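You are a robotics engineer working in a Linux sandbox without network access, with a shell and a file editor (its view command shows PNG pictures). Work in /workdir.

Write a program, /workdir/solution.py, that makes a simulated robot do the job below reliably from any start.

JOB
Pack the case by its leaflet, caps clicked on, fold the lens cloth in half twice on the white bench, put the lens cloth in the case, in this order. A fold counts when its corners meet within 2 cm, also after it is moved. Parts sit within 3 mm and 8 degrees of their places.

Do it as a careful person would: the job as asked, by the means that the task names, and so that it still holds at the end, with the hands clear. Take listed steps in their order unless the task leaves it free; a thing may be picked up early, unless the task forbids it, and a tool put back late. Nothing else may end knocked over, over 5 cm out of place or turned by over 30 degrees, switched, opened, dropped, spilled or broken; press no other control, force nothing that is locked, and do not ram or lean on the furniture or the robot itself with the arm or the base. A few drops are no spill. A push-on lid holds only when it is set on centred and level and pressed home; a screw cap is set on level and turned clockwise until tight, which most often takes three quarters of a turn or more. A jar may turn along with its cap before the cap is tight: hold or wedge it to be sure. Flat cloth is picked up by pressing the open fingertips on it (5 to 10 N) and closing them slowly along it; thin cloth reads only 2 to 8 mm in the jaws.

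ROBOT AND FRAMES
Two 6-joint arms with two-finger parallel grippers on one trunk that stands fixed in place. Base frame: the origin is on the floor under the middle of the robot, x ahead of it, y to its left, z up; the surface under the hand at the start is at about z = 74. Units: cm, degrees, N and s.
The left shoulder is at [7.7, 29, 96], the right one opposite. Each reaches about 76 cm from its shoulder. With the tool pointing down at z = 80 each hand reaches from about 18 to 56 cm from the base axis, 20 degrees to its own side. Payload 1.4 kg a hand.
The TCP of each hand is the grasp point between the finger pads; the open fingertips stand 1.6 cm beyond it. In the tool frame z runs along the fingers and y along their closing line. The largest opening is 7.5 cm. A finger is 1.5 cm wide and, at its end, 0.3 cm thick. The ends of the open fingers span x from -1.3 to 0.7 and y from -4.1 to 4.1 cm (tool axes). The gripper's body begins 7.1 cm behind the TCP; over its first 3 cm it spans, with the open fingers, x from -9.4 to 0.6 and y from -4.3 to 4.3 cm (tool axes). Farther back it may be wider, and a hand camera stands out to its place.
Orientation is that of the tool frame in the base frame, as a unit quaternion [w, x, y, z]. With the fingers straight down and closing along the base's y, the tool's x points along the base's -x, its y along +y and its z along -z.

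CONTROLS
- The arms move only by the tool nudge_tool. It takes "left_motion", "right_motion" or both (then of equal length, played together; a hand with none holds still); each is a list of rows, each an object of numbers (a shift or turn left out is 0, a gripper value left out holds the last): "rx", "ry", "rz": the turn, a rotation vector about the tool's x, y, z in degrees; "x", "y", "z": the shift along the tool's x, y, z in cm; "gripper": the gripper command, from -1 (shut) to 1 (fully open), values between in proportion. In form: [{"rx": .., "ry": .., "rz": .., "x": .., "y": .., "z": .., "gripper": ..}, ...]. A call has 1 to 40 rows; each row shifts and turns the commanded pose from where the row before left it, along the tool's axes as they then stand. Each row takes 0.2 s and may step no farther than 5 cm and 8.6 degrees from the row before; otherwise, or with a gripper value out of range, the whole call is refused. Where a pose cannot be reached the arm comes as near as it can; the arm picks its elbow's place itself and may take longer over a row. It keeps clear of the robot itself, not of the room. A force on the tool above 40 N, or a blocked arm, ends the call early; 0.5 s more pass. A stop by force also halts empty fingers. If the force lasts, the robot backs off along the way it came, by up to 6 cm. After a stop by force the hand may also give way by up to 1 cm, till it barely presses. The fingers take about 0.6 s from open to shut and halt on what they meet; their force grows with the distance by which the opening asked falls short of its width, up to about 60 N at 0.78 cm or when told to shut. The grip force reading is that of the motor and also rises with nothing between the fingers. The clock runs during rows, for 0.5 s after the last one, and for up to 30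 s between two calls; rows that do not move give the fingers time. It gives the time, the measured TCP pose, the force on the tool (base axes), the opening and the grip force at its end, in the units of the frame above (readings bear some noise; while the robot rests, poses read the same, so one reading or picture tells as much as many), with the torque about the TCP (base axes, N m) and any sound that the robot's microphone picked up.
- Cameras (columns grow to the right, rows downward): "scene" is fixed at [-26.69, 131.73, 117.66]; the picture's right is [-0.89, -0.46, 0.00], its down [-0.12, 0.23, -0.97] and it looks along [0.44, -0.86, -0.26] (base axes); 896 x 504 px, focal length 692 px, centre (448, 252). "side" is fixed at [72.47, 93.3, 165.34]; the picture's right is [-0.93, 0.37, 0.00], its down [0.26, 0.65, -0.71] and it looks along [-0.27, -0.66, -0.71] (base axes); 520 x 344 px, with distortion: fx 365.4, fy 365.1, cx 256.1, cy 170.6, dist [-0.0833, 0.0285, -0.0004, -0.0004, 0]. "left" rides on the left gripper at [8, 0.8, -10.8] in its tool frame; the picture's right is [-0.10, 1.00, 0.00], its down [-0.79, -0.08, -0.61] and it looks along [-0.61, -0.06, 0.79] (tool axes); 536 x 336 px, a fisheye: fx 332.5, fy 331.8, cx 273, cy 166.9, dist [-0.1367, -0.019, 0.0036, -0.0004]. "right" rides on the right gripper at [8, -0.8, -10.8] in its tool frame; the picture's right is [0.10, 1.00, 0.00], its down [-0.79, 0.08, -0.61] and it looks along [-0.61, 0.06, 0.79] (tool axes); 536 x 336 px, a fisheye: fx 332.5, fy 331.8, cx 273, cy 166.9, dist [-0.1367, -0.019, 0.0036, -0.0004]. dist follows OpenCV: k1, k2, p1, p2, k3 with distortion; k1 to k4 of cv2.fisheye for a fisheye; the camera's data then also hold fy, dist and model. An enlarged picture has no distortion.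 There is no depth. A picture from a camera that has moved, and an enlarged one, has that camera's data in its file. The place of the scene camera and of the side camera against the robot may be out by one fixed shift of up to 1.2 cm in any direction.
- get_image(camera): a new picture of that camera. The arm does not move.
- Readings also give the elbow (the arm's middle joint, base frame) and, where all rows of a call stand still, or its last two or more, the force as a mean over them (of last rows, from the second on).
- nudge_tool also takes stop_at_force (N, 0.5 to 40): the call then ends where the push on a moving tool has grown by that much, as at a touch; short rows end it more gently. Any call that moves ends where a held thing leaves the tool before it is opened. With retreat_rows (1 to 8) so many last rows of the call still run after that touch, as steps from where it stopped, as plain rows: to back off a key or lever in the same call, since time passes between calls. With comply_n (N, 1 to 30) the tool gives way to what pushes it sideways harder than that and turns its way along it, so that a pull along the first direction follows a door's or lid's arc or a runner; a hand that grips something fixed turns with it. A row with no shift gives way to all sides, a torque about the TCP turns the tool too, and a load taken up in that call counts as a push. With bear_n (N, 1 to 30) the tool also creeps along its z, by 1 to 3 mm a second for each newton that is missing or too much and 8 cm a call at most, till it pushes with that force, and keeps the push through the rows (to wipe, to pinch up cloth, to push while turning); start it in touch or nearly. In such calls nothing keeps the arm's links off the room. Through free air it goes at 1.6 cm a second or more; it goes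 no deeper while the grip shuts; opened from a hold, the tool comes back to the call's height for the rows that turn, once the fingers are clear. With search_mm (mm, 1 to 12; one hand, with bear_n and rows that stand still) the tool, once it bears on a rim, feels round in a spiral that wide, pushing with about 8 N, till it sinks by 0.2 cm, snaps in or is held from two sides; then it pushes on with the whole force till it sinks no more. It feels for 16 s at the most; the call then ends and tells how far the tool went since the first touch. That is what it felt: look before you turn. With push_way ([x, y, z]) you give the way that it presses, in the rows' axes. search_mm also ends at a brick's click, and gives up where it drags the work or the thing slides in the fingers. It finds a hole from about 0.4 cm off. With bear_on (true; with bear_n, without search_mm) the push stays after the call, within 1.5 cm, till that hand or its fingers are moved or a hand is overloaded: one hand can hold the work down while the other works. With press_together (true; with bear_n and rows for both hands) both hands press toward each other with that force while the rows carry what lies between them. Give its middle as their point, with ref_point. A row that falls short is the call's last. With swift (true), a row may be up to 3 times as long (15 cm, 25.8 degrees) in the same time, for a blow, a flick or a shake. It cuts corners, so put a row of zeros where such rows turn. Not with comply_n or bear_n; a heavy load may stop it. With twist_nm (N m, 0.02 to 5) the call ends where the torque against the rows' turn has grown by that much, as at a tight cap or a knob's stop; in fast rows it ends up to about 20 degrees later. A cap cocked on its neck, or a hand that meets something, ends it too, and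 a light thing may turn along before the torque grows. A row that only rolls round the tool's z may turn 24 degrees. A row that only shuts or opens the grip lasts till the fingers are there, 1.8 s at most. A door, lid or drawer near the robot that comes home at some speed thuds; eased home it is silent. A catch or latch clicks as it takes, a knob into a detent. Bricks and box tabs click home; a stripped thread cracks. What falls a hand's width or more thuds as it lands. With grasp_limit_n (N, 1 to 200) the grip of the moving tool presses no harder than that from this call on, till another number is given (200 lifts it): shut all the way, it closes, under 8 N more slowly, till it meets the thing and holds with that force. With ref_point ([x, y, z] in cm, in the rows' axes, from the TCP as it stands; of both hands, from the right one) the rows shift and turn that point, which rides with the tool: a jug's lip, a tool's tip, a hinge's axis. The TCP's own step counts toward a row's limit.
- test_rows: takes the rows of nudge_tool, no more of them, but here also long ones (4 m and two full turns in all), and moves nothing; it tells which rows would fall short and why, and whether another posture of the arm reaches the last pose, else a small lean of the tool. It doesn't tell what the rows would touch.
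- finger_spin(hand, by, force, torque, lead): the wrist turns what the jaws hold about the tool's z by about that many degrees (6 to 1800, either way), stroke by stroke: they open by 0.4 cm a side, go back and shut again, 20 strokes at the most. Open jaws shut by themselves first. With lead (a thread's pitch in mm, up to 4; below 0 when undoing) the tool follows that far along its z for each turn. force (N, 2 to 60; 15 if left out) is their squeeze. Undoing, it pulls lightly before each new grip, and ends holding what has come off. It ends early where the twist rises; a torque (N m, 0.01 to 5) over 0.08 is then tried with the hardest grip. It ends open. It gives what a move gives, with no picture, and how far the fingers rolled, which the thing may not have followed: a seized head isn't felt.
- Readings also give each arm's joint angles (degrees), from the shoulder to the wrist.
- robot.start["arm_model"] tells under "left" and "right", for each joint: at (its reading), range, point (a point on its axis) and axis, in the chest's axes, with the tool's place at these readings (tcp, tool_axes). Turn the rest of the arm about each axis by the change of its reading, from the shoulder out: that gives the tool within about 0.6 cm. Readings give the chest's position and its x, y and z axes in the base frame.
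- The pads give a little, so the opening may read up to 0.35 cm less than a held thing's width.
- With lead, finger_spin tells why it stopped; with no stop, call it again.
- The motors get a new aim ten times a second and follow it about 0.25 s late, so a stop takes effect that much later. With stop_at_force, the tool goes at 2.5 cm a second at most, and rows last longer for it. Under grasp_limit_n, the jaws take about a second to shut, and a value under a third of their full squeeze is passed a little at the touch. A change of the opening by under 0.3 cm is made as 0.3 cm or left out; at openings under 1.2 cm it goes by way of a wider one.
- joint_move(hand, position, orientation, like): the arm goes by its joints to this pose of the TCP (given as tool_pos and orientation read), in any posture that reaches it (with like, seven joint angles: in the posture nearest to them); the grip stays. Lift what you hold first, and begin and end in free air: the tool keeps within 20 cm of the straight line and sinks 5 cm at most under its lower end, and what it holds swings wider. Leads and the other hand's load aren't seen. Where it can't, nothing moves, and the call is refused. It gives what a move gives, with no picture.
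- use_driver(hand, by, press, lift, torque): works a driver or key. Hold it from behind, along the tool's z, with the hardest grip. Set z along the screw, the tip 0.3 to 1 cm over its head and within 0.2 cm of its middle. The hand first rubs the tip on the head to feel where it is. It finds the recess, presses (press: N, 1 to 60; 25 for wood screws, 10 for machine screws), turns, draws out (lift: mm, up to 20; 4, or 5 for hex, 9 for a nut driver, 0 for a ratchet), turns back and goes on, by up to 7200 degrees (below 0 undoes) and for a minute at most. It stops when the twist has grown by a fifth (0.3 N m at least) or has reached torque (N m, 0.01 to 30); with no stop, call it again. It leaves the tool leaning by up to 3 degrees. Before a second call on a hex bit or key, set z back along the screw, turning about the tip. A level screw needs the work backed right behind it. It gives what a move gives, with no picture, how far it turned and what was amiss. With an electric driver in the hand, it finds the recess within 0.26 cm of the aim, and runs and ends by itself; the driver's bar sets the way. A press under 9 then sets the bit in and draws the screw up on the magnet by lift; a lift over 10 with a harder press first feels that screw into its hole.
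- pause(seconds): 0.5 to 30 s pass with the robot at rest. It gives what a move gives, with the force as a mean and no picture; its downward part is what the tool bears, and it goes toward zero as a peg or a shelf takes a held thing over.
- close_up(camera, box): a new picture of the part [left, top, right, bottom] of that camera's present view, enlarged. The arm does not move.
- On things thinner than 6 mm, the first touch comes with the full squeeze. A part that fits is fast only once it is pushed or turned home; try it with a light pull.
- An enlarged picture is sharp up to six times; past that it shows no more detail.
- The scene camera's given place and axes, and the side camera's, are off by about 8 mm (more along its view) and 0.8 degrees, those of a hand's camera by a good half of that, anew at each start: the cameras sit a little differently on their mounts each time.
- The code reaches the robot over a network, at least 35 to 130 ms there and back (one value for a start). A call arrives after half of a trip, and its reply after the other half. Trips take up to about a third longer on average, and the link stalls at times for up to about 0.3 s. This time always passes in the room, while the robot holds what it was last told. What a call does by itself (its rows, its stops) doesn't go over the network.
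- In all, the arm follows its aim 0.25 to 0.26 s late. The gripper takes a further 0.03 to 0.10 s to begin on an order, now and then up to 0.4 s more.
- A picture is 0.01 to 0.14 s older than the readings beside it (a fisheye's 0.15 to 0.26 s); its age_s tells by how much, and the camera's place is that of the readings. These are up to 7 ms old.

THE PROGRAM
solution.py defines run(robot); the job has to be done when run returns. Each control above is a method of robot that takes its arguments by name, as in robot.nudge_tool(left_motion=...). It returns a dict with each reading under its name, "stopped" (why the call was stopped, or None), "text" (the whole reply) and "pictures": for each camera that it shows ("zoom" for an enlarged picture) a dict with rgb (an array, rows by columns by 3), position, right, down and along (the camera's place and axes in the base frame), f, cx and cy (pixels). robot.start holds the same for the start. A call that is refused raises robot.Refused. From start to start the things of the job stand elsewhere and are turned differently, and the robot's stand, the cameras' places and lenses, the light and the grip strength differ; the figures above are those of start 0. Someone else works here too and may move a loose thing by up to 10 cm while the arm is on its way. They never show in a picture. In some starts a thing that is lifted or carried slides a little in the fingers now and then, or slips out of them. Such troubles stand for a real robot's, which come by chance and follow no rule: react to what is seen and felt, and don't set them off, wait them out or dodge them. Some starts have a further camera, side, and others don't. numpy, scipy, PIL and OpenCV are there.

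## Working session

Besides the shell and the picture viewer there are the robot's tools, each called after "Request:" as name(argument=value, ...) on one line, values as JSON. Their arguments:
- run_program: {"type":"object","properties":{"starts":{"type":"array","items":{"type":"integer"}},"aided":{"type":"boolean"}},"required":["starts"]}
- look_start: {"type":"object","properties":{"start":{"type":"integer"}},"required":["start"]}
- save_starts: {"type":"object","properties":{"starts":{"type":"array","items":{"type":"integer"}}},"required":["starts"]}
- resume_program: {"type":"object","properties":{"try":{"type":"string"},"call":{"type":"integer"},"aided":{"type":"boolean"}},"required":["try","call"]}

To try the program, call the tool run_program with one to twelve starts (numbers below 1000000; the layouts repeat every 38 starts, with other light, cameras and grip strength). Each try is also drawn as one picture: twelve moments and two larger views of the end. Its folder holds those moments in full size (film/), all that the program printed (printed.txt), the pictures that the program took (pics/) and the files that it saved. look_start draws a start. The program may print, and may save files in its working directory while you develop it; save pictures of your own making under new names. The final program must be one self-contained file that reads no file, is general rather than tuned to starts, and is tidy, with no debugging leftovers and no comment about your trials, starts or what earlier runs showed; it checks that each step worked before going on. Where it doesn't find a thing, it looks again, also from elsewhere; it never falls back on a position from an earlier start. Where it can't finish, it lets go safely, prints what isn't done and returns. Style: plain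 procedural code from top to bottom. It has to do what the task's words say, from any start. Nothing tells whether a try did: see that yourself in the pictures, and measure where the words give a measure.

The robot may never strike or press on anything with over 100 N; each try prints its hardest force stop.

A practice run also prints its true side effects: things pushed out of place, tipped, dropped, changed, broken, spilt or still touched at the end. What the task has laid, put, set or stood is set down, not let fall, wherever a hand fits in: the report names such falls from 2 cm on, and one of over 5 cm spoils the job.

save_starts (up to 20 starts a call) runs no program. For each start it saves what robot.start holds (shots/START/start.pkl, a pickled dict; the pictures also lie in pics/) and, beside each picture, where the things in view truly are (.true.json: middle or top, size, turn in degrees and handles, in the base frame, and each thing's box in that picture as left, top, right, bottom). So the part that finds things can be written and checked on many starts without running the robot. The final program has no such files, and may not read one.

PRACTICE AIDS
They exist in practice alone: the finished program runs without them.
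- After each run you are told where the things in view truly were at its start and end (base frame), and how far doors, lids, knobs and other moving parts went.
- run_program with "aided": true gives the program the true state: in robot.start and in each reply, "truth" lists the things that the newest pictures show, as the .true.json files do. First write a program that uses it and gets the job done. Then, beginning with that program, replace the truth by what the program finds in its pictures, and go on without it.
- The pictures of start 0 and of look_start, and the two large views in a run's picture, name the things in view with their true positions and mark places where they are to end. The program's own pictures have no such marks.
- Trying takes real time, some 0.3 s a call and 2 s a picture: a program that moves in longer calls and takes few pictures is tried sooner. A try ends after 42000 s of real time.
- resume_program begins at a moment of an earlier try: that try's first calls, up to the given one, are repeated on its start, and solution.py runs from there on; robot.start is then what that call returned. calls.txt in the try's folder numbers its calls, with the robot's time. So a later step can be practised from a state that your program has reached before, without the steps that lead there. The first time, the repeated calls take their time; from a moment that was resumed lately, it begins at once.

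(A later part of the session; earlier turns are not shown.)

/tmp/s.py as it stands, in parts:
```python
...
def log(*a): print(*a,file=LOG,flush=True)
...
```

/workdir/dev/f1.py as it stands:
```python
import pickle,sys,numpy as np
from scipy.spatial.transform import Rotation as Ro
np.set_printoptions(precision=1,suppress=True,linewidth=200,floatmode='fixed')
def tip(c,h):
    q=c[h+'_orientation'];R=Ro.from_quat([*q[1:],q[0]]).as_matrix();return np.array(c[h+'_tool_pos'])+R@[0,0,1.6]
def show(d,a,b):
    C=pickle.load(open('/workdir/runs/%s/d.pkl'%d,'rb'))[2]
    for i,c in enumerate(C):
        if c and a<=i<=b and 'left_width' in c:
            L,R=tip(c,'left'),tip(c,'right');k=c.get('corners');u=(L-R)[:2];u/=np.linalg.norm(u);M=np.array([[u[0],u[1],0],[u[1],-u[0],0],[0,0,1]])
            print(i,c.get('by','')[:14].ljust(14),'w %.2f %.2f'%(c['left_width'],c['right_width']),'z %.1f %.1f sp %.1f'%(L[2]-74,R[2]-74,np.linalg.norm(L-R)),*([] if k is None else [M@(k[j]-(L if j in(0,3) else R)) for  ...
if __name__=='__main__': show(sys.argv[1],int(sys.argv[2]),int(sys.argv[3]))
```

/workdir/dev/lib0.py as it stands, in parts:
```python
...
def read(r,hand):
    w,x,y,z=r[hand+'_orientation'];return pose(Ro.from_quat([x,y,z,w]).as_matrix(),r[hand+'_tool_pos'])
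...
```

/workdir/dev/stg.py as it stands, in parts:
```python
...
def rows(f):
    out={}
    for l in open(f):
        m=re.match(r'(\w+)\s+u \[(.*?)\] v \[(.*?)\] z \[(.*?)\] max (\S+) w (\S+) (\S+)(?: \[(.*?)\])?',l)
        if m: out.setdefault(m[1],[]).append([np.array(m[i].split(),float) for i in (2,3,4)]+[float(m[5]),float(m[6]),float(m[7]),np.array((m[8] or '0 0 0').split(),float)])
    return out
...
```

```bash
cd /workdir/dev; python3 stg.py 121 123; cat pv2.py; cat gp.py; ls ../runs | tail -14; cat ../runs/123_start4374/log.txt 2>/dev/null | head -60
```

```text
121:4374 |st +.5 +.3 n +.1 |sh +.3 +.3 z 0.9 0.3 w 0.46 0.44 |wa +.4 +.3 |rel 03 +.6 +.4 12 +.3 -.3 P +1.5 -.5 z 1.0 1.2 = 2.1
121:4377 |st +.3 +.2 n -.3 |sh +.3 +.3 z 0.3 0.1 w 0.42 0.39 |wa +.4 +.4 |rel 03 +1.0 +.3 12 +.5 +.0 P +.2 -.7 z 1.3 1.4 = 1.7
121:4379 |st +.4 +.8 n +.2 |sh +.3 +.8 z 0.7 0.0 w 0.41 0.44 |wa +.3 +.8 |rel 03 +.6 +.8 12 +1.0 -.1 P -.1 +.8 z 0.9 1.4 = 1.8
121:4381 |st +.6 +.2 n -.2 |sh +.5 +.2 z 0.4 0.1 w 0.49 0.46 |wa +.4 +.2 |rel 03 +.5 +.2 12 +.1 -.2 P +.2 +.1 z 1.0 1.0 = 1.0
121:4386 |st +.3 +.5 n +.1 |sh +.3 +.6 z 0.6 0.1 w 0.48 0.44 |wa +.1 +.7 |rel 03 +.6 +.8 12 +.9 -.4 P -.3 +.3 z 1.0 1.3 = 1.6
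121:4392 |st +.5 +.2 n -.2 |sh +.4 +.5 z 0.9 0.9 w 0.46 0.41 |wa +.3 +.9 |rel 03 +.7 +.8 12 +.9 -.6 P +.3 +.8 z 1.5 0.9 = 2.1
121:4396 |st +.5 +.0 n -.0 |sh +.5 +.1 z 0.7 0.1 w 0.47 0.43 |wa +.4 +.1 |rel 03 +.9 +.2 12 +.7 -.2 P +.5 -.6 z 0.9 1.1 = 1.6
121:4398 |st +.3 +.6 n -.0 |sh +.3 +.6 z 0.2 0.0 w 0.46 0.42 |wa +.3 +.5 |rel 03 +.7 +.6 12 +1.2 -.3 P +.2 -.2 z 1.1 1.6 = 1.6
121:4400 |st +.1 +.2 n -.5 |sh +.0 +.3 z 0.4 0.1 w 0.48 0.44 |wa +.0 +.3 |rel 03 +.3 +.3 12 +.6 -.3 P -.0 +.3 z 1.1 1.4 = 1.4
121:4401 |st +.7 -.1 n -.1 |sh +.2 +.2 z 1.5 0.3 w 0.32 0.40 |wa +.3 +.3 |rel 03 +.3 +.3 12 +.0 -1.0 P -1.0 -.0 z 1.3 1.5 = 1.7
121:4403 |st +.5 -.1 n -.3 |sh +.4 +.0 z 0.7 0.4 w 0.42 0.43 |wa +.2 +.1 |rel 03 +.2 +.3 12 +.7 -.1 P +.3 +.1 z 1.2 1.3 = 1.4
121:4407 |st +.2 +.8 n -.2 |sh +.1 +.8 z 0.2 0.0 w 0.47 0.45 |wa +.1 +.8 |rel 03 +.7 +.8 12 +.8 -.3 P +.1 +.5 z 1.0 1.3 = 1.6
123:4374 |st +.4 +.3 n +.1 |sh +.3 +.3 z 0.9 0.0 w 0.53 0.44 |wa +.0 +1.1 |rel 03 +.4 +1.2 12 +1.1 -.4 P -.2 +.5 z 1.2 1.4 = 1.9
123:4377 |st +.7 +.2 n +.0 |sh +.0 +1.0 z 2.9 0.8 w 0.35 0.37 |wa -.7 +1.3 |rel 03 -.4 +1.3 12 +1.7 -1.0 P +.1 +1.5 z 0.8 1.2 = 3.0
123:4379 |st +.5 -.2 n -.1 |sh +.5 -.2 z 0.4 0.1 w 0.36 0.39 |wa +.4 -.1 |rel 03 +.5 +.0 12 +.1 -.4 P +.0 +1.9 z 1.1 1.2 = 2.4
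123:4381 |st +.4 +.3 n -.2 |sh +.3 +.5 z 0.3 0.1 w 0.49 0.43 |wa +.2 +.4 |rel 03 +.5 +.4 12 +.6 -.3 P +.5 +.2 z 0.9 1.3 = 1.4
123:4386 |st +.3 +.5 n -.1 |sh +.3 +.6 z 0.3 0.0 w 0.46 0.44 |wa +.2 +.6 |rel 03 +.7 +.7 12 +.5 -.1 P +.1 +1.1 z 1.1 1.3 = 1.9
123:4392 |st +.6 +.0 n -.2 |sh +.5 -.1 z 3.1 0.3 w 0.35 0.46 |wa +.6 +.1 |rel 03 +1.3 +.0 12 +1.0 -1.5 P +.3 -.6 z 0.4 1.3 = 2.0
123:4396 |st +.5 +.0 n +.0 |sh +.5 +.1 z 0.7 0.1 w 0.47 0.47 |wa +.4 +.1 |rel 03 +1.1 +.1 12 +.9 -.4 P +.6 -.4 z 0.9 1.2 = 1.9
123:4398 |st +.4 +.5 n -.2 |sh +.3 +.5 z 0.3 0.1 w 0.47 0.39 |wa +.2 +.6 |rel 03 +1.1 +.5 12 +1.0 -.5 P +.1 -.4 z 1.1 1.4 = 1.6
123:4400 |st +.5 -.8 n -.5 |sh +.4 -.6 z 0.5 0.0 w 0.48 0.44 |wa +.6 -.5 |rel 03 +.6 -.5 12 +.5 -.9 P -.4 +1.8 z 0.9 1.3 = 2.8
123:4401 |st +.6 -.5 n -.3 |sh +.2 +.2 z 1.1 0.2 w 0.40 0.49 |wa +.4 +.7 |rel 03 +1.0 +.6 12 +.9 -.8 P -.4 -.6 z 1.3 1.2 = 1.7
123:4403 |st +.5 -.5 n -.5 |sh +.3 -.3 z 0.8 0.1 w 0.40 0.45 |wa +.3 -.2 |rel 03 +.5 +.2 12 +.2 -.4 P +.6 +.6 z 1.2 1.4 = 1.7
123:4407 |st +.4 +1.1 n -.1 |sh +.3 +1.1 z 0.5 0.1 w 0.38 0.44 |wa +.1 +1.1 |rel 03 +.5 +1.1 12 +1.0 -.6 P +.3 +1.0 z 0.9 1.4 = 2.2
from stg import *
np.set_printoptions(precision=2,suppress=True,linewidth=170)
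def P(x): u,v,z=x[:3];return np.array([(u[1]+u[2]-u[0]-u[3])/2,(v[1]+v[2]-v[0]-v[3])/2])
X=[]
for r in sys.argv[1:]:
    for d in sorted(glob.glob('/workdir/runs/%s_*'%r)):
        try: R=rows(d+'/log.txt');S=[R[t][-1] for t in ('laid2','free2','borne2','stroked2','rel2')]
        except Exception: continue
        if S[-1][3]>2.8: continue
        L=open(d+'/log.txt').read()
        le=re.findall(r'aim leans (.*)\n',L)[-1]
        le=np.array(re.findall(r'-?\d+',le),float)
        X.append(np.r_[[P(s)[1] for s in S],[P(s)[0] for s in S],le[[0,1,3,4]]]);print(d[-13:],'v',f(*X[-1][:5]),'u',f(*X[-1][5:10]),le[[0,1,3,4]],'z',f(*S[0][2][1:3]),'bot v',f(*[(s[1][0]+s[1][3]-S[0][1][0]-S[0][1][3])/2 for s in S[1:]]))
X=np.array(X);print(X.mean(0));print(X.std(0));print(np.corrcoef(X.T)[[4,9]])
import sys,re,numpy as np
for l in sys.stdin:
    n=np.array(re.findall(r'-?\d+\.?\d*',l),float)
    if len(n)<13: continue
    c=n[1:13].reshape(4,3);D=c[:,None]-c;d=np.linalg.norm(D,axis=-1);e=np.linalg.norm(D[...,:2],axis=-1)
    print(int(n[0]),'L%d'%(n[0]%38),'max %.2f xy %.2f | adjacent %.2f xy %.2f | from mean %.2f'%(d.max(),e.max(),max(d[i,i-1] for i in range(4)),max(e[i,i-1] for i in range(4)),np.linalg.norm(c-c.mean(0),axis=1).max()))
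122_start4437
122_start4440
123_start4374
123_start4377
123_start4379
123_start4381
123_start4386
123_start4392
123_start4396
123_start4398
123_start4400
123_start4401
123_start4403
123_start4407
STAGE PACKED call 34 60.7 151 None
cost reach the cloth with both hands -0.6
aim near (array([46.29, 25.96]), 87.68627166748047, 27.63109016418457, 28.113021850585938) [46.29 25.96] 87.68627166748047 24.25
STAGE FLAT call 38 83.7 174 (array([46.29, 25.96]), 87.68627166748047, 27.63109016418457, 28.113021850585938)
cost lay down the folded cloth 0.6
cost look at the cloth 0.7
aim right [60.92 11.3 ] [32.48 12.63] -0.7207341901387789
cost look at the cloth 0.5
aim left [60.29 39.17] [32.51 40.54] 0.24262432647396287
fold [46.75 13.77] 0 [ 0. 35.  0.] [ 0. 15.  0.]
STAGE STRIP call 75 196.9 498 (array([46.37, 20.05]), 90.62275576591492, 13.906755447387695, 27.897775650024414)
strip   u [28.6  0.4  0.  28.2] v [ 0.2  0.1  0.  -0.1] z [0.2 0.1 0.1 0.1] max 28.6 w 7.5 7.5 [ 11.9 -13.9  16.5] 75
cost fold the strip 0.5
aim leans [ 0. 35.  0.] [ 0. 40.  0.]
cost look at the cloth 0.7
aim right [32.5  12.95] [32.6  12.95]
cost look at the cloth 0.9
aim left [32.35 26.85] [32.1  26.75]
landed2 u [28.6  0.4  0.  28.2] v [ 0.2  0.1  0.  -0.1] z [0.2 0.1 0.1 0.1] max 28.6 w 5.9 5.9 [-0.3 -2.1 -0.1] 91
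   ! 95 stopped in row 4 (left hand): the held thing left the tool; the commanded pose is now the measured one stopped in row 4 (left hand): the held thing left the tool; the commanded pose is now the measured one
   ! 97 stopped (left hand): the held thing left the tool; the commanded pose is now the measured one stopped (left hand): the held thing left the tool; the commanded pose is now the measured one
   ! 98 stopped in row 2 (left hand): the held thing left the tool; the commanded pose is now the measured one stopped in row 2 (left hand): the held thing left the tool; the commanded pose is now the measured one
   ! 99 stopped (left hand): the held thing left the tool; the commanded pose is now the measured one stopped (left hand): the held thing left the tool; the commanded pose is now the measured one
   ! 100 stopped (left hand): the held thing left the tool; the commanded pose is now the measured one stopped (left hand): the held thing left the tool; the commanded pose is now the measured one
   ! 101 stopped in row 2 (left hand): the held thing left the tool; the commanded pose is now the measured one stopped in row 2 (left hand): the held thing left the tool; the commanded pose is now the measured one
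   ! 105 stopped in row 1 (left hand): the held thing left the tool; the commanded pose is now the measured one stopped in row 1 (left hand): the held thing left the tool; the commanded pose is now the measured one
   ! 108 stopped in row 1 (left hand): the held thing left the tool; the commanded pose is now the measured one stopped in row 1 (left hand): the held thing left the tool; the commanded pose is now the measured one
   ! 110 stopped (left hand): the held thing left the tool; the commanded pose is now the measured one stopped (left hand): the held thing left the tool; the commanded pose is now the measured one
shut2   u [28.1  2.5  3.  27.8] v [ 0.  -0.6 -0.3 -0.3] z [0.2 0.9 0.  0.1] max 25.6 w 0.53 0.44 [ 2.1 -2.3 -0.1] 110
   ! 111 stopped in row 2 (left hand): the held thing left the tool; the commanded pose is now the measured one stopped in row 2 (left hand): the held thing left the tool; the commanded pose is now the measured one
aim behind 0.0 0.0
lifted2 u [28.1  2.7  3.3 27.8] v [ 0.  -0.7 -0.4 -0.3] z [0.2 1.9 0.8 0.1] max 25.5 w 0.48 0.44 [ 2.5 -2.3  0.9] 115
   ! 118 stopped in row 1 (left hand): the held thing left the tool; the commanded pose is now the measured one stopped in row 1 (left hand): the held thing left the tool; the commanded pose is now the measured one
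   ! 121 stopped in row 1 (left hand): the held thing left the tool; the commanded pose is now the measured one stopped in row 1 (left hand): the held thing left the tool; the commanded pose is now the measured one
way2    u [14.2 -1.2 -1.5 14.2] v [ 1.4 -0.7 -0.4  0.3] z [ 0.1 10.8  9.5  0.1] max 18.9 w 0.4 0.44 [-1.7 -2.2 10.3] 125
aim far [47.22 29.42] [46.03 28.5 ] 2.7
aim other None 0 10.236388447833802 9.817792703903732
aim far [46.03 28.5 ] [46.03 28.3 ] 2.7
aim other None 0 10.236388447833802 9.817792703903732
aim far [46.03 28.3 ] [46.13 28.45] 2.7
aim other [47.7  12.36] 4.96766676669138 10.236388447833802 9.817792703903732
aim far [46.13 28.45] None 2.7
aim other None 4.96766676669138 10.236388447833802 9.817792703903732
   ! 135 stopped in row 1 (right hand): the held thing left the tool; the commanded pose is now the measured one stopped in row 1 (right hand): the held thing left the tool; the commanded pose is now the measured one
laid2   u [14.4 10.9 10.5 14.2] v [1.4 0.9 1.3 0.3] z [0.2 1.2 0.3 0.1] max 3.9 w 0.4 0.44 [10.2 -0.7  0.7] 137
free2   u [14.4 13.9 12.1 14.2] v [1.5 1.1 1.3 0.3] z [0.2 1.7 1.8 0.1] max 2.8 w 3.48 3.54 [10.2 -0.6  5.3] 142
borne2  u [14.4 13.9 12.2 14.2] v [1.5 1.1 1.4 0.3] z [0.2 1.7 1.8 0.1] max 2.8 w 1.17 1.23 [ 7.1 -0.8 -0.1] 153
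stroked2 u [14.3 14.5 13.1 14.1] v [1.1 0.9 1.4 0. ] z [0.2 1.2 1.3 0.1] max 2.0 w 7.15 7.17 [10.1 -0.7  6.8] 155
rel2    u [15.5 15.7 14.6 15.1] v [ 0.6  0.3  0.7 -0.6] z [0.2 1.2 1.4 0.1] max 1.9 w 1.21 7.17 [ 8.3 -0.7  7. ] 164
STAGE PACKET call 171 337.0 1034 (array([40.62, 20.38]), 90.0, 14.25, 13.75)
```

```bash
cd /workdir/dev; python3 pv2.py 121 123; for d in ../runs/123_*; do echo $d $(grep 'aim other' $d/log.txt | sed -n 3p) '|' $(grep 'aim far' $d/log.txt | tr '\n' ' ' | sed 's/aim far//g'); done; cat pr.py | head -40
```

```text
121_start4374 v -.4 -.5 -.5 -.4 -.5 u -2.9 +.6 +.6 +1.3 +1.5 [ 0. 35.  0. 40.] z +1.9 +1.3 bot v -.0 +.0 +.1 +.1
121_start4377 v -0.9 -.8 -.7 -.6 -.7 u -2.9 -.8 -.7 +.1 +.2 [ 0. 35.  0. 40.] z +1.5 +1.3 bot v -.0 -.0 -.1 -.4
121_start4379 v +.3 +.6 +.6 +.7 +.8 u -3.6 -.9 -.9 -.2 -.1 [ 0. 35.  0. 40.] z +1.8 +1.1 bot v +.1 +.1 -.3 -.7
121_start4381 v -.5 -.0 -.1 +.2 +.1 u -3.9 -1.1 -1.0 -.1 +.2 [ 0. 35.  0. 40.] z +1.4 +1.0 bot v +.0 +.0 -.1 -.3
121_start4386 v -.2 +.1 +.2 +.4 +.3 u -3.9 -1.5 -.9 -.3 -.3 [ 0. 35.  0. 40.] z +1.6 +1.2 bot v -.0 +.2 +.1 -.3
121_start4392 v -.8 -.4 +.0 +.9 +.8 u -3.5 -5.0 -3.1 +.1 +.3 [ 0. 35.  0. 40.] z +2.2 +2.1 bot v +.0 +.2 -.1 -1.0
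121_start4396 v -.5 -.5 -.5 -.5 -.6 u -2.9 -.5 -.5 +.4 +.5 [ 0. 35.  0. 40.] z +1.6 +1.0 bot v +.0 +.0 -.1 -.3
121_start4398 v -.6 -.2 -.2 -.1 -.2 u -3.5 -.6 -.6 +.1 +.2 [ 0. 35.  0. 40.] z +.9 +.7 bot v +.0 +.0 -.0 -.6
121_start4400 v -.3 +.2 +.3 +.4 +.3 u -3.5 -1.1 -1.1 -.3 -.0 [ 0. 35.  0. 40.] z +1.5 +1.2 bot v +.1 +.1 -.0 -.7
121_start4401 v -1.1 -.3 -.2 -.0 -.0 u -3.1 -2.0 -2.0 -1.0 -1.0 [ 0. 35.  0. 40.] z +2.0 +.9 bot v +.0 +.0 -.2 -.2
121_start4403 v -1.1 -.1 +.0 +.2 +.1 u -3.5 -.8 -.8 -.0 +.3 [ 0. 35.  0. 40.] z +1.2 +.9 bot v +.1 +.1 +.0 +.0
121_start4407 v -.2 +.2 +.3 +.5 +.5 u -3.7 -.9 -.8 +.0 +.1 [ 0. 35.  0. 40.] z +1.2 +1.0 bot v +.0 -.2 -.2 -1.4
123_start4374 v +.3 +.3 +.3 +.6 +.5 u -3.6 -1.3 -1.2 -.4 -.2 [ 0. 35.  0. 40.] z +1.2 +.3 bot v +.1 +.1 -.3 -.8
123_start4379 v +.2 +.8 +.8 +1.9 +1.9 u -3.3 -1.2 -1.2 -.7 +.0 [ 0. 35.  0. 40.] z +1.2 +.9 bot v +.0 +.1 +.1 -.1
123_start4381 v -.1 +.1 +.2 +.2 +.2 u -3.7 -.7 -.7 +.3 +.5 [ 0. 35.  0. 40.] z +1.3 +1.0 bot v -.0 -.0 -.1 -.5
123_start4386 v +.2 +.8 +1.0 +1.1 +1.1 u -3.6 -1.0 -1.0 -.1 +.1 [ 0. 35.  0. 40.] z +1.4 +1.1 bot v -.0 +.1 -.0 -.7
123_start4392 v -.5 -.7 -.4 -.6 -.6 u -2.8 -.7 -.4 +.2 +.3 [ 0. 35.  0. 40.] z +4.1 +1.2 bot v -.0 +.3 +.3 -.5
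123_start4396 v -.2 -.4 -.4 -.3 -.4 u -3.0 -.4 -.4 +.5 +.6 [ 0. 35.  0. 40.] z +1.5 +.9 bot v +.0 +.0 +.0 -.3
123_start4398 v -.2 -.3 -.3 -.4 -.4 u -3.2 -.9 -.9 -.1 +.1 [ 0. 35.  0. 40.] z +1.4 +1.1 bot v -.4 -.1 -.2 -.6
123_start4400 v +.9 +.9 +1.2 +1.7 +1.8 u -3.1 -1.4 -1.6 -.7 -.4 [ 0. 35.  0. 40.] z +1.6 +1.0 bot v -.2 -.1 -.6 -1.0
123_start4401 v -.3 -1.0 -1.0 -.6 -.6 u -2.8 -1.9 -1.8 -.5 -.4 [ 0. 35.  0. 40.] z +1.3 +.4 bot v +.0 +.2 +.2 -.8
123_start4403 v -.3 +.0 +.0 +.8 +.6 u -3.3 -.5 -.5 +.2 +.6 [ 0. 35.  0. 40.] z +1.8 +1.1 bot v +.0 -.2 -.3 -.6
123_start4407 v +.5 +.3 +.5 +1.0 +1.0 u -3.2 -.6 -.6 +.1 +.3 [ 0. 40.  0. 40.] z +1.6 +1.3 bot v -.0 +.0 -.2 -1.1
[-0.25 -0.03  0.05  0.3   0.24 -3.33 -1.09 -0.97 -0.05  0.16  0.   35.22  0.   40.  ]
[0.49 0.52 0.53 0.7  0.73 0.34 0.98 0.68 0.47 0.45 0.   1.02 0.   0.  ]
[[ 0.66  0.89  0.93  1.    1.   -0.44 -0.28 -0.36 -0.47 -0.27   nan  0.21   nan   nan]
 [-0.11 -0.23 -0.26 -0.23 -0.27  0.16  0.44  0.65  0.94  1.     nan  0.09   nan   nan]]
../runs/123_start4374 aim other [47.7 12.36] 4.96766676669138 10.236388447833802 9.817792703903732 | [47.22 29.42] [46.03 28.5 ] 2.7 [46.03 28.5 ] [46.03 28.3 ] 2.7 [46.03 28.3 ] [46.13 28.45] 2.7 [46.13 28.45] None 2.7
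../runs/123_start4377 aim other [47.85 14.24] 2.890672196398569 9.019450501644112 8.161002403111532 | [47.13 30.9 ] [47.23 30.94] 2.7 [47.23 30.94] [47.23 30.89] 2.7 [47.23 30.89] [47.48 31.09] 2.7 [47.48 31.09] None 2.7
../runs/123_start4379 aim other [48.61 2.82] -3.881722594723513 9.605776560206712 8.605776560206712 | [48.72 21.43] [49.39 19.14] 2.6 [49.39 19.14] [49.44 19.09] 2.6 [49.44 19.09] [49.54 19.04] 2.6 [49.54 19.04] None 2.6
../runs/123_start4381 aim other [47.53 6.16] -0.723031135700154 9.846552526023213 9.086533070184593 | [47.79 22.9 ] [47.58 22.11] 2.8 [47.58 22.11] [47.68 21.96] 2.8 [47.68 21.96] [47.88 22. ] 2.8 [47.88 22. ] None 2.8
../runs/123_start4386 aim other [48.05 8.95] 3.1995397095625293 9.898182257764716 9.307817876781044 | [47.5 24.9] [46.85 25.05] 2.8 [46.85 25.05] [46.95 25.25] 2.8 [46.95 25.25] [47.15 25.05] 2.8 [47.15 25.05] None 2.8
../runs/123_start4392 aim other [48.02 12.31] 0.5285531630714075 9.976221105081146 9.234250729356265 | [48.53 29.16] [47.68 28.62] 2.7 [47.68 28.62] [47.73 28.57] 2.7 [47.73 28.57] [48.03 28.57] 2.7 [48.03 28.57] None 2.7
../runs/123_start4396 aim other [48.77 8.25] -3.009068836681678 10.357906321401675 9.916391026147531 | [49.04 26.17] [49.73 24.56] 2.8 [49.73 24.56] [49.72 24.36] 2.8 [49.72 24.36] [49.78 24.41] 2.8 [49.78 24.41] None 2.8
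../runs/123_start4398 aim other [47.97 12.49] -0.5315646773888716 9.80890756943124 9.515655978474117 | [48.03 28.91] [47.88 28.61] 2.8 [47.88 28.61] [48.48 28.56] 2.8 [48.48 28.56] [48.28 28.66] 2.8 [48.28 28.66] None 2.8
../runs/123_start4400 aim other [47.33 8.34] -3.1486429312856075 10.798147737291782 10.229541497330175 | [48.4 24.92] [48.39 24.48] 2.6 [48.39 24.48] [48.54 24.57] 2.6 [48.54 24.57] [48.69 24.67] 2.6 [48.69 24.67] None 2.6
../runs/123_start4401 aim other [52.75 4.75] 0.5288691598620545 9.985095965367183 9.089227550946317 | [52. 21.65] [52.3 21.15] 2.8 [52.3 21.15] [52.35 21.1 ] 2.8 [52.35 21.1 ] [52.6 21. ] 2.8 [52.6 21. ] None 2.8
../runs/123_start4403 aim other [49.37 4.04] 0.9117768909536181 9.843467571710608 8.843467571710608 | [48.8 21.91] [49.13 19.96] 2.9 [49.13 19.96] [49.18 19.81] 2.9 [49.18 19.81] [49.28 19.75] 2.9 [49.28 19.75] None 2.9
../runs/123_start4407 aim other [46.66 11.02] -0.5207115650166543 9.606802867899214 8.606802867899214 | [41.3 26.95] [41.7 26.71] 2.8 [41.7 26.71] [41.54 26.87] 2.8 [41.54 26.87] [41.58 26.73] 2.8 [41.58 26.73] None 2.8
from f1 import *
from stg import rows,f as ff
import re,glob
np.set_printoptions(precision=2,suppress=True,linewidth=200)
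def P(x): u,v,z=x[:3];return np.array([(u[1]+u[2]-u[0]-u[3])/2,(v[1]+v[2]-v[0]-v[3])/2])
X=[]
for r in sys.argv[1:]:
    Y=[]
    for d in sorted(glob.glob('/workdir/runs/%s_*'%r)):
        try: R=rows(d+'/log.txt');la,wy,ld,re_=[R[t][-1] for t in ('landed2','way2','laid2','rel2')]
        except Exception: continue
        if re_[3]>2.8: continue
        L=open(d+'/log.txt').read();C=pickle.load(open(d+'/d.pkl','rb'))[2]
        def at(t):
            n=int(re.findall(r'\n'+t+r' .* (\d+)\n',L)[-1]);return [c for c in C[:n] if c and 'left_width' in c][-1]
        k=at('landed2')['corners'];u=(k[0]+k[3]-k[1]-k[2]);u[2]=0;u/=np.linalg.norm(u);M=np.array([u,[-u[1],u[0],0],[0,0,1]])
        T={t:[M@(tip(at(t),h)-k[2]) for h in ('left','right')] for t in ('landed2','shut2','lifted2','way2','laid2')}
        D={t:a-b for t,(a,b) in T.items()}
        Y.append(np.r_[P(re_),P(re_)[1]-P(ld)[1],D['landed2'][:2],(D['shut2']-D['landed2'])[:2],(D['laid2']-D['landed2'])[:2],wy[1][3]-la[1][3],ld[1][3]-wy[1][3],(T['shut2'][0]-T['landed2'][0])[:2],(T['shut2'][1]-T['landed2'][1])[:2],ld[4],ld[5]])
        if r>'119': print(d[-4:],ff(*Y[-1]))
    Y=np.array(Y);print(r,len(Y),Y.mean(0));X+=list(Y-Y.mean(0))
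X=np.array(X);print('Pu Pv dPv | Dland | Dshut | Dlaid | drift drift2 | Lmove | Rmove | w');print(len(X),X.std(0));print(np.corrcoef(X.T)[:3])
numpy/lib/_function_base_impl.py:3065: RuntimeWarning: invalid value encountered in divide
  c /= stddev[:, None]
numpy/lib/_function_base_impl.py:3066: RuntimeWarning: invalid value encountered in divide
  c /= stddev[None, :]
```

```bash
cd /workdir/dev; cat dbg.py cx.py rx.py y0.py y4.py z1.py | head -220; ls ../runs/123_start4374 ../runs/123_start4374/pics
```

```text
import pickle,os,time,traceback,inspect,sys
np.set_printoptions(precision=2,suppress=True,linewidth=180)
LOG=open('log.txt','w');VIEWS=[];CALLS=[]
def log(*a): print(*a,file=LOG,flush=True)
def begin(robot):
    W.update({'robot':robot,'reply':robot.start,'scene':{},'offset':{h:np.zeros(6) for h in SIDE},'drift':{h:np.zeros(3) for h in SIDE},'mount':{h:np.eye(4) for h in SIDE},'command':{},'sag':{h:np.zeros(6) for h in SIDE},'squeeze':{h:200 for h in SIDE},'heard':'','whites':{h:[] for h in SIDE},'open view':{},'active':None,'lost':{},'missed':[],'clicked':set(),'cloth':[],'front':20})
def pack_view(v):
    v={k:a for k,a in v.items() if k not in('free','hulls')};v['image']=cv2.imencode('.jpg',(v['image']*v['white']).round().astype(np.uint8),[cv2.IMWRITE_JPEG_QUALITY,96,cv2.IMWRITE_JPEG_SAMPLING_FACTOR,cv2.IMWRITE_JPEG_SAMPLING_FACTOR_444])[1];return v
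def who(k=2): return sys._getframe(k).f_code.co_name
_make_view=make_view
def make_view(*a):
    v=_make_view(*a);v['id']=len(VIEWS);v['scene']=dict(W['scene']);v['n']=len(CALLS);VIEWS.append(pack_view(v));CALLS.append(None);return v
_call=call
def call(tool_name,**a):
    r=_call(tool_name,**a);CALLS.append({k:v for k,v in r.items() if k not in('pictures','truth')})
    extra=[l for l in r['text'].split('\n') if l.strip() and not l.startswith(('left_','right_','chest','time_s','left joints allow','right joints allow','stops so far'))]
    if r['stopped'] or extra: log('   !',len(CALLS),r['stopped'],' '.join(extra)[:200])
    return r
def dump():
    pickle.dump((VIEWS,{k:W[k] for k in W if k in('scene','offset','mount','drift','cloth','front','whites','clicked','lost','sag')},CALLS),open('d.pkl','wb'))
import glob
START=int(os.getcwd().split('start')[-1]) if 'start' in os.getcwd() else 0
def save(tag,im): cv2.imwrite(f'z{len(glob.glob("z*.png")):02d}_{tag}.png',im)
def true_cloth(tag=None,pic=False):
    r=W['robot'].get_image(camera='scene');t=[t for t in r.get('truth',[]) if t['name']=='lens cloth']
    if not t: return None
    c=np.array(t[0]['own_corners'])
    if tag: log(tag,c.round(1).tolist(),'open',t[0]['lies_open'],'top',t[0]['top_z'],'gaps',np.array([norm(c[i]-c[i-1]) for i in range(4)]).round(1))
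    if pic:
        p=r['pictures']['scene'];e=np.r_[c.mean(0)[:2],79]-p['position'];u=p['cx']+p['f']*(e@p['right'])/(e@p['along']);v=p['cy']+p['f']*(e@p['down'])/(e@p['along']);u=int(np.clip(u,130,766));v=int(np.clip(v,80,424))
        save(tag,W['robot'].close_up(camera='scene',box=[u-130,v-80,u+130,v+80])['pictures']['zoom']['rgb'][...,::-1])
    return c
def shot(tag,hand):
    v=look(hand);save(tag+hand[0],(v['image']*v['white']).clip(0,255).astype(np.uint8)[:,60:480,::-1]);return v
def topdump(tag,views,outline):
    im,seen=top_view(views);im=(im[...,::-1]*190).clip(0,255).astype(np.uint8);c=outline.mean(0);i,j=int((c[0]-10)/CELL),int((c[1]+55)/CELL)
    im=np.pad(im,((90,90),(90,90),(0,0)))[i+20:i+160,j+20:j+160][::-1,::-1];save(tag,cv2.resize(im,None,fx=2,fy=2))
    R=rectangle(outline);log(tag,'rect',R[0],np.array(R[1:]),len(views))
def spread(tag,pic=False):
    c=true_cloth(None if not pic else tag,pic);d=norm(c[:,None]-c[None]);log('  ',tag,'adj',np.array([d[i,i-1] for i in range(4)]).round(1),'diag',round(d[0,2],1),round(d[1,3],1),'mean',c.mean(0).round(1));return c
def resume(robot,run):
    begin(robot);_,S,_=pickle.load(open(f'/workdir/runs/{run}/d.pkl','rb'));W.update(S);W['front']=W['scene']['case'][0,3]-28.3
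    for h in SIDE: anchor(h,read_pose(h))
    for h in SIDE:
        W['open view'][h]=look(h)
def state(tag,hands=SIDE,pic=False):
    true_cloth(tag,pic);log('   tips',*[fingertips(h) for h in hands],*[opening(h) for h in hands],*[np.array(W['reply'][h+'_wrist_force']) for h in hands])
def note(tag): pass
FR={};H=['left']
def uv(tag,pic=False):
    r=true_cloth();c=r[:,:2]-FR['o'];d=norm(r[:,None]-r[None])
    if pic: scenepic(tag,(r.mean(0)+fingertips(H[0]))/2)
    t=fingertips(H[0]);log(f'{tag:8s} u',(c@FR['u']).round(1),'v',(c@FR['v']).round(1),'z',(r[:,2]-74).round(1),'max',d.max().round(1),'w',opening(H[0]),'tip',np.r_[(t[:2]-FR['o'])@np.c_[FR['u'],FR['v']],t[2]-74].round(1));return r
def scenepic(tag,at,cam=None,half=(110,95)):
    cam=cam or ('side' if 'side' in W['robot'].start.get('pictures',{}) and 0 else 'scene')
    p=W['robot'].get_image(camera=cam)['pictures'][cam];e=at-p['position'];u=p['cx']+p['f']*(e@p['right'])/(e@p['along']);v=p['cy']+p['f']*(e@p['down'])/(e@p['along']);h,w=p['rgb'].shape[:2];a,b=half;u=int(np.clip(u,a,w-a));v=int(np.clip(v,b,h-b))
    save(tag,W['robot'].close_up(camera=cam,box=[u-a,v-b,u+a,v+b])['pictures']['zoom']['rgb'][...,::-1])
def zoom(tag,r=7,back=2,hand=None):
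    hand=hand or H[0];v=look(hand);z=close_look(v,apply(tool_now(hand),[back,0,1.0]),r);save(tag,(z['image']*z['white']).clip(0,255).astype(np.uint8)[...,::-1])
def touch(hand,down,force):
    glide(hand,shift(z=1.2)@down,1.5);settle(hand,shift(z=1.2)@down,within=(.2,.2,.4,.7,.7,3));glide(hand,shift(z=-.2)@down,.4);bear_down(hand,force);W['squeeze'][hand]=200
def sweep(hand,C,widths,offsets):
    return send({hand:[joints_for(hand,shift(*o)@C) for o in offsets]},widths)
NAMES={'polish tin':'tin','eye loupe':'loupe','lens brush':'brush','dust blower':'blower','swab tube':'swab tube','lens cleaner':'cleaner','cleaner cap':'cleaner cap','swab cap':'swab cap','polish cap':'tin cap','blue case':'case','lens cloth':'cloth'}
TRUE={};HELD={}
_call2=call
def call(tool_name,**a):
    r=_call2(tool_name,**a);now={NAMES[t['name']]:(np.array(t['centre']),t.get('tilt',0)) for t in r.get('truth',[]) if t['name'] in NAMES}
    CALLS[-1].update(true=now,sag=dict(W['sag']))
    for n,(c,tilt) in now.items():
        if n in TRUE and not(n==HELD.get('n') and min(W['squeeze'].values())<200) and (n!='cloth' and (norm(c-TRUE[n][0])>.45 or abs(tilt-TRUE[n][1])>5) or n=='cloth' and norm(c-TRUE[n][0])>1 and 'floor' not in W): log('  MOVED',len(CALLS),n,TRUE[n][0],c,tilt,who(4),who(5))
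    TRUE.update(now);return r
_send=send
def send(*a,**k):
    ok=_send(*a,**k);CALLS[-1]['command']=dict(W['command']);CALLS[-1]['by']=who(2)+' '+who(3);return ok
_fit=fit;SH={}
def fit(views,name,guess,*a):
    r=_fit(views,name,guess,*a)
    if who()=='see_part':
        SH[name]=SH.get(name,[])+[round(r[1],2)]
        if who(3)=='pick': log(f'  fit v{views[0].get("id")} {r[1]:.2f} {r[2]}',between(guess,r[0])[:3])
    return r
_plan_move=plan_move
def plan_move(name):
    r=_plan_move(name);HELD['n']=name;log(len(CALLS),W['reply']['time_s'],'PLAN',name,r[0],'pitch',heading(r[1])[1].round(),'z',r[1][2,3].round(1),heading(r[2]@r[1]).round(),heading(r[3]@r[1]).round(),'' if r[3][2,3]>74 else r[3][:2,3]);return r
def err(name,T):
    return (apply(T,[0,0,height_of(name)/2])-W['scene']['case'][:3,3]-(TRUE[name][0]-TRUE['case'][0]+[0,0,1.2])) if name in TRUE and 'case' in TRUE else np.zeros(3)
def tiltof(T): return round(np.degrees(np.arccos(min(T[2,2],1))))
_note0=note
def note(tag):
    k=tag[0]
    if k=='held':
        _,name,seen,goal,n=tag;log(f'  held c{len(CALLS)} v{len(VIEWS)-1} n{n}',*SH.pop(name,[])[:4],between(goal,seen)[:3],between(goal,seen)[3:5].round(),'err',err(name,seen),'tilt',TRUE.get(name,[0,0])[1],'grip',between(inv(HELD['g']),inv(W['grip']))[[0,2,4]].round(1))
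    elif k=='up': HELD['g']=W['grip'];SH.clear()
    elif k=='down': pass
    elif k in('tap','rub'):
        _,hand,name,goal=tag;m=-(goal[:3,:3].T@miss_of(hand,goal,W['grip'])[:3]);log('   ',k,len(CALLS),m,*([round(TRUE[name][0][2]-SEAT[name],1),TRUE[name][1]] if name in TRUE else []))
    elif k=='search':
        if tag[2]>.3: log('  search',tag[1],round(tag[2],2),round(tag[3],2),tag[4],tag[5][:3,2:].T.ravel().round(1))
    elif k=='in': log('  IN',tag[2][2].round(2))
    elif k=='clicked': log(' ',*tag)
    elif k=='review':
        if tag[2]<.7: log('  review',tag[1],round(tag[2],2),tag[3])
    elif k=='seat': log(f'  seat v{len(VIEWS)-1}',tag[1],*SH.pop(tag[1],[])[-14:],*((between(goal_of(tag[1]),tag[2])[:5],'err',err(tag[1],tag[2]),TRUE.get(tag[1],[0,0])[1]) if tag[2] is not None else ['LOST']))
    elif k=='trouble': log('  TROUBLE',traceback.format_exc().split('\n')[-2])
    else: _note0(tag)
SEAT={'tin':76.1,'loupe':76.3,'brush':78.3,'blower':79.1,'swab tube':77.9,'cleaner':78.6,'tin cap':77.5,'swab cap':81.2,'cleaner cap':82.0}
def verdict():
    T={}
    for cam in ('scene','left','right'): T.update({NAMES[t['name']]:t for t in W['robot'].get_image(camera=cam).get('truth',[]) if t['name'] in NAMES})
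    if 'case' not in T: return
    C=pose(rot([0,0,T['case']['yaw']+90]),T['case']['centre']);bad=[]
    for n in ORDER:
        c,tilt=(np.array(T[n]['centre']),T[n]['tilt']) if n in T else TRUE[n];d=apply(inv(C),c)[:2]-POCKET[CAP[n][0] if n in CAP else n][:2]
        if norm(d)>.35 or abs(c[2]-SEAT[n])>.15 or tilt>5: bad.append((n,d.round(1).tolist(),round(float(c[2]-SEAT[n]),1),tilt))
    print('PACK',bad or 'OK');log('PACK',bad or 'OK')



FR={};H=['left'];MOCK=os.getcwd().startswith('/tmp/mock');CC=[None]
_call3=call
def call(tool_name,**a):
    r=_call3(tool_name,**a)
    for t in r.get('truth',[]):
        if t['name']=='lens cloth' and 'own_corners' in t: CC[0]=(len(CALLS),np.array(t['own_corners']));CALLS[-1]['corners']=CC[0][1]
    return r
def tc(): return CC[0][1] if CC[0] and CC[0][0]==len(CALLS) else true_cloth() if 'truth' in W['robot'].start and not MOCK else None
def st(tag,pic=False):
    r=tc()
    if r is None: return
    u=FR.get('u',np.array([1.,0]))
    if FR.get('follow'): u=direction(bearing(fingertips(W['active'])[:2]-r[:,:2].mean(0))+135)
    M=np.c_[u,[-u[1],u[0]]];o=r[2,:2] if FR.get('follow') or 'o' not in FR else FR['o'];c=(r[:,:2]-o)@M;d=norm(r[:,None]-r[None])
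    tp=[np.r_[(fingertips(h)[:2]-o)@M,fingertips(h)[2]-74].round(1) for h in (['left'] if not FR.get('follow') else [W['active']])]
    log(f'{tag:7s} u',c[:,0].round(1),'v',c[:,1].round(1),'z',(r[:,2]-74).round(1),'max',d.max().round(1),'w',opening('left'),opening('right'),*tp,len(CALLS))
    if pic: scenepic(tag,r.mean(0)+[-4,-6,2],half=(85,50))
    return r
def gaps(r): return '%.1f/%.1f'%(norm(r[:,None]-r[None]).max(),norm((r[:,None]-r[None])[...,:2]).max())
_note1=note
def note(tag):
    if type(tag)==tuple:
        if tag[0]=='stage':
            log('STAGE',tag[1],'call',len(CALLS),W['reply']['time_s'],round(time.time()-T0),tag[2]);dump()
            if tag[1]=='PACKED' and 'truth' in W['robot'].start and not MOCK: verdict()
            c=tc()
            if tag[1]=='STRIP' and c is not None: c=c[:,:2];FR.update(u=unit(c[0]+c[3]-c[1]-c[2]),o=c[2]);st('strip')
            if tag[1]=='PACKET': FR['follow']=1
        elif tag[0]=='scoop':
            _,t,ends,way=tag;way=np.r_[way,0];r=tc();c=np.zeros((4,3)) if r is None else np.c_[(r[:,:2]-FR['o'])@np.c_[FR['u'],[-FR['u'][1],FR['u'][0]]],r[:,2]-74]
            log('  ',t,*['| %.1f %.1f %.1f'%((fingertips(h)-(ends[h]@TIP)[:3,3])@way+opening(h)/2,np.degrees(tool_now(h)[2,1]*np.sign(tool_now(h)[:3,1]@way)),opening(h)) for h in SIDE if h in ends],c[:,int(abs(way[1])>.7)].round(1),c[1:3,2].round(1))
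        elif tag[0] in('fold','drag','aim','cost') or tag[0]=='pair' and tag[1]>6: log(*tag)
        else: _note1(tag)
    elif tag.endswith('2') or tag in('nipped','left','dragged'):
        r=st(tag,tag in FR.get('pics',('rel2','end2')))
        if tag in('rel2','end2','left') and r is not None: print(tag,gaps(r),end=' ')
    elif tag=='rel':
        c=tc()
        if c is None: return
        U=unit((c[1]+c[2]-c[0]-c[3])[:2]);u,v=c[:,:2]@U,c[:,:2]@direction(bearing(U)-90)
        print('fold 1 gap %.1f %.1f shear %.1f %.1f'%(v[0]-v[3],v[1]-v[2],u[0]-u[3],u[1]-u[2]),end=' ')
T0=time.time()
if MOCK:
    def cloth_share(*a): return 0
    def pack_case(_p=pack_case):
        if os.environ.get('PACK'): return _p()
        for n in ORDER: W['scene'][n]=goal_of(n)
    def slide(piece,goal,goal_line,_s=slide): _s(piece,goal,goal_line);FR['slid']=(goal,goal_line)
    def see_cloth(hand,piece):
        if 'slid' in FR: piece=(*FR.pop('slid'),*piece[2:])
        if min(piece[2:])>18: piece=(*piece[:2],28.2,28.2)
        return spots((*piece[:2],piece[2]+.5,piece[3]+.5),np.array([-1,-1,1,1]),np.array([-1,1,1,-1]))
../runs/123_start4374:
calls.txt
d.pkl
film
film.png
log.txt
pics
printed.txt
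solution.py
z00_lifted2.png
z01_laid2.png
z02_free2.png
z03_rel2.png

../runs/123_start4374/pics:
000_left.json
000_left.png
000_right.json
000_right.png
000_scene.json
000_scene.png
000_side.json
000_side.png
006_right.json
006_right.png
008_right.json
008_right.png
011_right.json
011_right.png
014_right.json
014_right.png
016_right.json
016_right.png
019_right.json
019_right.png
021_right.json
021_right.png
024_right.json
024_right.png
028_left.json
028_left.png
030_left.json
030_left.png
033_left.json
033_left.png
035_left.json
035_left.png
038_left.json
038_left.png
040_left.json
040_left.png
043_left.json
043_left.png
044_scene.json
044_scene.png
046_left.json
046_left.png
049_left.json
049_left.png
050_scene.json
050_scene.png
055_right.json
055_right.png
059_left.json
059_left.png
095_left.json
095_left.png
097_left.json
097_left.png
098_scene.json
098_scene.png
099_scene.json
099_scene.png
103_right.json
103_right.png
106_left.json
106_left.png
142_left.json
142_left.png
143_right.json
143_right.png
144_scene.json
144_scene.png
145_left.json
145_left.png
146_zoom.json
146_zoom.png
156_left.json
156_left.png
159_left.json
159_left.png
161_left.json
161_left.png
162_right.json
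162_right.png
168_left.json
168_left.png
169_zoom.json
169_zoom.png
173_left.json
173_left.png
174_zoom.json
174_zoom.png
197_left.json
197_left.png
198_zoom.json
198_zoom.png
202_left.json
202_left.png
205_left.json
205_left.png
206_scene.json
206_scene.png
```

```bash
cd /workdir/dev; cat f1.py | head -30; cat sf.py; cat sw.py; ls ../runs | sed 's/_start.*//' | uniq -c | tail -22
```

```text
import pickle,sys,numpy as np
from scipy.spatial.transform import Rotation as Ro
np.set_printoptions(precision=1,suppress=True,linewidth=200,floatmode='fixed')
def tip(c,h):
    q=c[h+'_orientation'];R=Ro.from_quat([*q[1:],q[0]]).as_matrix();return np.array(c[h+'_tool_pos'])+R@[0,0,1.6]
def show(d,a,b):
    C=pickle.load(open('/workdir/runs/%s/d.pkl'%d,'rb'))[2]
    for i,c in enumerate(C):
        if c and a<=i<=b and 'left_width' in c:
            L,R=tip(c,'left'),tip(c,'right');k=c.get('corners');u=(L-R)[:2];u/=np.linalg.norm(u);M=np.array([[u[0],u[1],0],[u[1],-u[0],0],[0,0,1]])
            print(i,c.get('by','')[:14].ljust(14),'w %.2f %.2f'%(c['left_width'],c['right_width']),'z %.1f %.1f sp %.1f'%(L[2]-74,R[2]-74,np.linalg.norm(L-R)),*([] if k is None else [M@(k[j]-(L if j in(0,3) else R)) for j in (0,3,1,2)]),'STOP' if c['stopped'] else '')
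if __name__=='__main__': show(sys.argv[1],int(sys.argv[2]),int(sys.argv[3]))
from stg import *
np.set_printoptions(precision=2,suppress=True,linewidth=170)
def P(x): u,v,z=x[:3];return np.array([(u[1]+u[2]-u[0]-u[3])/2,(v[1]+v[2]-v[0]-v[3])/2])
X=[]
for r in sys.argv[1:]:
    for d in sorted(glob.glob('/workdir/runs/%s_*'%r)):
        try: R=rows(d+'/log.txt');la,sh,ld,st,re_=R['landed2'][-1],R['shut2'][-1],R['laid2'][-1],R['stroked2'][-1],R['rel2'][-1]
        except Exception: continue
        if re_[3]>2.6: continue
        ins=float(re.findall(r'aim far .* (\S+)\n',open(d+'/log.txt').read())[-1])
        a=la[6][:2]-[min(la[0][1:3]),max(la[1][1:3])];a2=sh[6][:2]-[min(la[0][1:3]),max(la[1][1:3])];b=ld[6][:2]-[max(ld[0][[0,3]]),max(ld[1][[0,3]])]
        X.append(np.r_[a,a2,ins,b,ld[1][0]-ld[1][3],la[1][1]-la[1][2],P(st),P(re_),st[0][1]-st[0][0],re_[0][1]-re_[0][0],re_[0][3]-st[0][3],st[3],re_[3]]);print(d[-13:],f(*X[-1]))
X=np.array(X);print('au av a2u a2v ins bu bv g n Pst Pst Prel Prel 1-0st 1-0rel slide maxst maxrel');print(X.mean(0));print(X.std(0));print(np.corrcoef(X.T)[[11,12]])
from stg import *
def Q(x): u,v,z=x[:3];return np.array([(u[1]+u[2]-u[0]-u[3])/2,(v[1]+v[2]-v[0]-v[3])/2,u[1]-u[2],v[1]-v[2],u[0]-u[3],v[0]-v[3],z[1]-z[3],z[2]-z[3]])
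out=[]
for r in sys.argv[1:]:
    for d in sorted(glob.glob('/workdir/runs/%s_*'%r)):
        try: R=rows(d+'/log.txt');S=[R['rel2'][-1],R['nipped'][0],R['left'][0],R['nipped'][1],R['left'][1]]
        except Exception: continue
        if S[0][3]<3: out.append(np.diff([Q(x) for x in S],axis=0))
out=np.array(out);np.set_printoptions(precision=2,suppress=True,linewidth=150);print(len(out),'Pu Pv d dv e ev z1 z2')
for t,m,s in zip(('nip1','drag1','nip2','drag2'),out.mean(0),out.std(0)): print(t,m,s)
      9 102
      9 103
     10 104
     12 105
     12 106
     12 107
     12 108
     12 109
     12 110
     12 111
     12 112
     12 113
     12 114
     12 115
     12 116
     12 117
     12 118
     12 119
     12 120
     12 121
     12 122
     12 123
```

```bash
cd /workdir/dev; cat > an1.py <<'E'
from stg import *
np.set_printoptions(precision=2,suppress=True,linewidth=200)
def P(x): u,v,z=x[:3];return np.array([(u[1]+u[2]-u[0]-u[3])/2,(v[1]+v[2]-v[0]-v[3])/2])
X=[]
names='Pv Pu laidPv dPv av a2v ins bv c1rel c2rel g n drift turnish du_laid g_u z1 z2'.split()
for r in sys.argv[1:]:
    Y=[]
    for d in sorted(glob.glob('/workdir/runs/%s_*'%r)):
        try: R=rows(d+'/log.txt');la,sh,wy,ld,re_=[R[t][-1] for t in ('landed2','shut2','way2','laid2','rel2')]
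        except Exception: continue
        if re_[3]>2.9: continue
        L=open(d+'/log.txt').read()
        ins=float(re.findall(r'aim far .* (\S+)\n',L)[-1])
        av=la[6][1]-max(la[1][1:3]);a2=sh[6][1]-max(la[1][1:3]);b=ld[6][1]-max(ld[1][[0,3]])
        Y.append(np.r_[P(re_)[::-1],P(ld)[1],P(re_)[1]-P(ld)[1],av,a2,ins,b,ld[1][1]-ld[6][1],ld[1][2]-ld[6][1],ld[1][0]-ld[1][3],la[1][1]-la[1][2],ld[1][3]-la[1][3],b-av,ld[0][1]-ld[0][2],ld[0][0]-ld[0][3],ld[2][1:3]])
    if not Y: continue
    Y=np.array(Y);print(r,len(Y),Y.mean(0),Y.std(0)[:4]);X+=list(Y-Y.mean(0))
X=np.array(X);C=np.corrcoef(X.T)
for i,n in enumerate(names): print('%8s sd %.2f'%(n,X[:,i].std()),C[i,:4])
E
python3 an1.py 112 113 114 115 116 117 118 119 120 121 123
```

```text
112 10 [  0.25   0.43  -0.37   0.62  26.06   9.27   2.86  -2.34   1.47   1.99   0.48  -0.2   13.28 -28.4   -0.22   0.76   2.48   1.13] [0.44 0.34 0.31 0.27]
113 11 [  0.04  -0.02  -0.65   0.69  21.55  -2.75   2.98  -2.59   1.35   1.75   0.69  -0.54   1.24 -24.15  -0.13   0.03   1.61   1.31] [0.76 0.46 0.41 0.62]
117 12 [ 0.11  0.42 -0.41  0.52 -2.05 -2.33  3.02 -2.43  1.46  1.85  0.4  -0.11  1.14 -0.38 -0.19  0.7   2.    1.34] [0.72 0.61 0.37 0.81]
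118 9 [-0.17  0.54 -0.57  0.4  -2.18 -2.3   2.81 -2.79  1.69  1.91  0.78 -0.08  1.12 -0.61 -0.29  0.42  1.51  1.18] [0.23 0.4  0.37 0.26]
119 8 [ 0.19  0.19 -0.45  0.64 -2.15 -2.36  2.89 -2.46  1.66  1.93  0.44 -0.29  1.14 -0.31 -0.22  0.3   1.46  1.07] [0.7  0.51 0.47 0.59]
120 12 [ 0.26  0.02 -0.43  0.69 -1.94 -2.17  2.95 -2.29  1.32  1.8   0.56 -0.2   1.03 -0.35 -0.17  0.39  1.9   1.19] [0.48 0.46 0.42 0.51]
121 12 [ 0.05  0.17 -0.52  0.57 -2.18 -2.52  3.07 -2.61  1.59  2.07  0.53 -0.15  1.03 -0.43 -0.27  0.56  1.57  1.14] [0.49 0.53 0.39 0.49]
123 11 [ 0.45  0.15  0.05  0.41 -2.15 -2.54  2.75 -2.05  1.55  2.13  0.43 -0.16  1.    0.1  -0.12  0.67  1.67  0.94] [0.88 0.33 0.4  0.61]
      Pv sd 0.62 [ 1.   -0.41  0.48  0.78]
      Pu sd 0.47 [-0.41  1.   -0.15 -0.35]
  laidPv sd 0.39 [ 0.48 -0.15  1.   -0.17]
     dPv sd 0.55 [ 0.78 -0.35 -0.17  1.  ]
      av sd 3.71 [ 0.14 -0.    0.17  0.04]
     a2v sd 2.44 [-0.14  0.04 -0.   -0.15]
     ins sd 0.16 [-0.15  0.12 -0.43  0.14]
      bv sd 0.46 [ 0.25 -0.1   0.41 -0.  ]
   c1rel sd 0.57 [ 0.14  0.01  0.39 -0.12]
   c2rel sd 0.45 [-0.05 -0.06  0.16 -0.17]
       g sd 0.46 [ 0.12 -0.21  0.3  -0.08]
       n sd 0.29 [ 0.1  -0.03  0.33 -0.12]
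   drift sd 2.47 [-0.01 -0.07 -0.01 -0.01]
 turnish sd 3.67 [-0.11 -0.01 -0.12 -0.04]
 du_laid sd 0.29 [-0.07 -0.03 -0.33  0.16]
     g_u sd 0.34 [-0.15  0.19  0.1  -0.24]
      z1 sd 0.69 [-0.12  0.04 -0.15 -0.03]
      z2 sd 0.39 [ 0.11  0.02 -0.18  0.25]
```

```bash
cd /workdir/dev; cat mm.py; python3 mm.py 123_start4374 156 159 161 162 168 173
```

```text
import cv2,sys,numpy as np,glob
d=sys.argv[1];I=[]
for n in sys.argv[2:]:
    f=glob.glob('/workdir/runs/%s/pics/%s_*.png'%(d,n))[0]
    im=cv2.imread(f);s=min(400/im.shape[1],300/im.shape[0]);im=cv2.resize(im,None,fx=s,fy=s,interpolation=cv2.INTER_AREA)
    o=np.zeros((300,400,3),np.uint8);o[:im.shape[0],:im.shape[1]]=im[:300,:400];cv2.putText(o,f.split('/')[-1],(2,14),0,.5,(0,0,255),1);I.append(o)
I+=[I[0]*0]*(-len(I)%4)
cv2.imwrite('/workdir/v/a.png',np.vstack([np.hstack(I[i:i+4]) for i in range(0,len(I),4)]))
```

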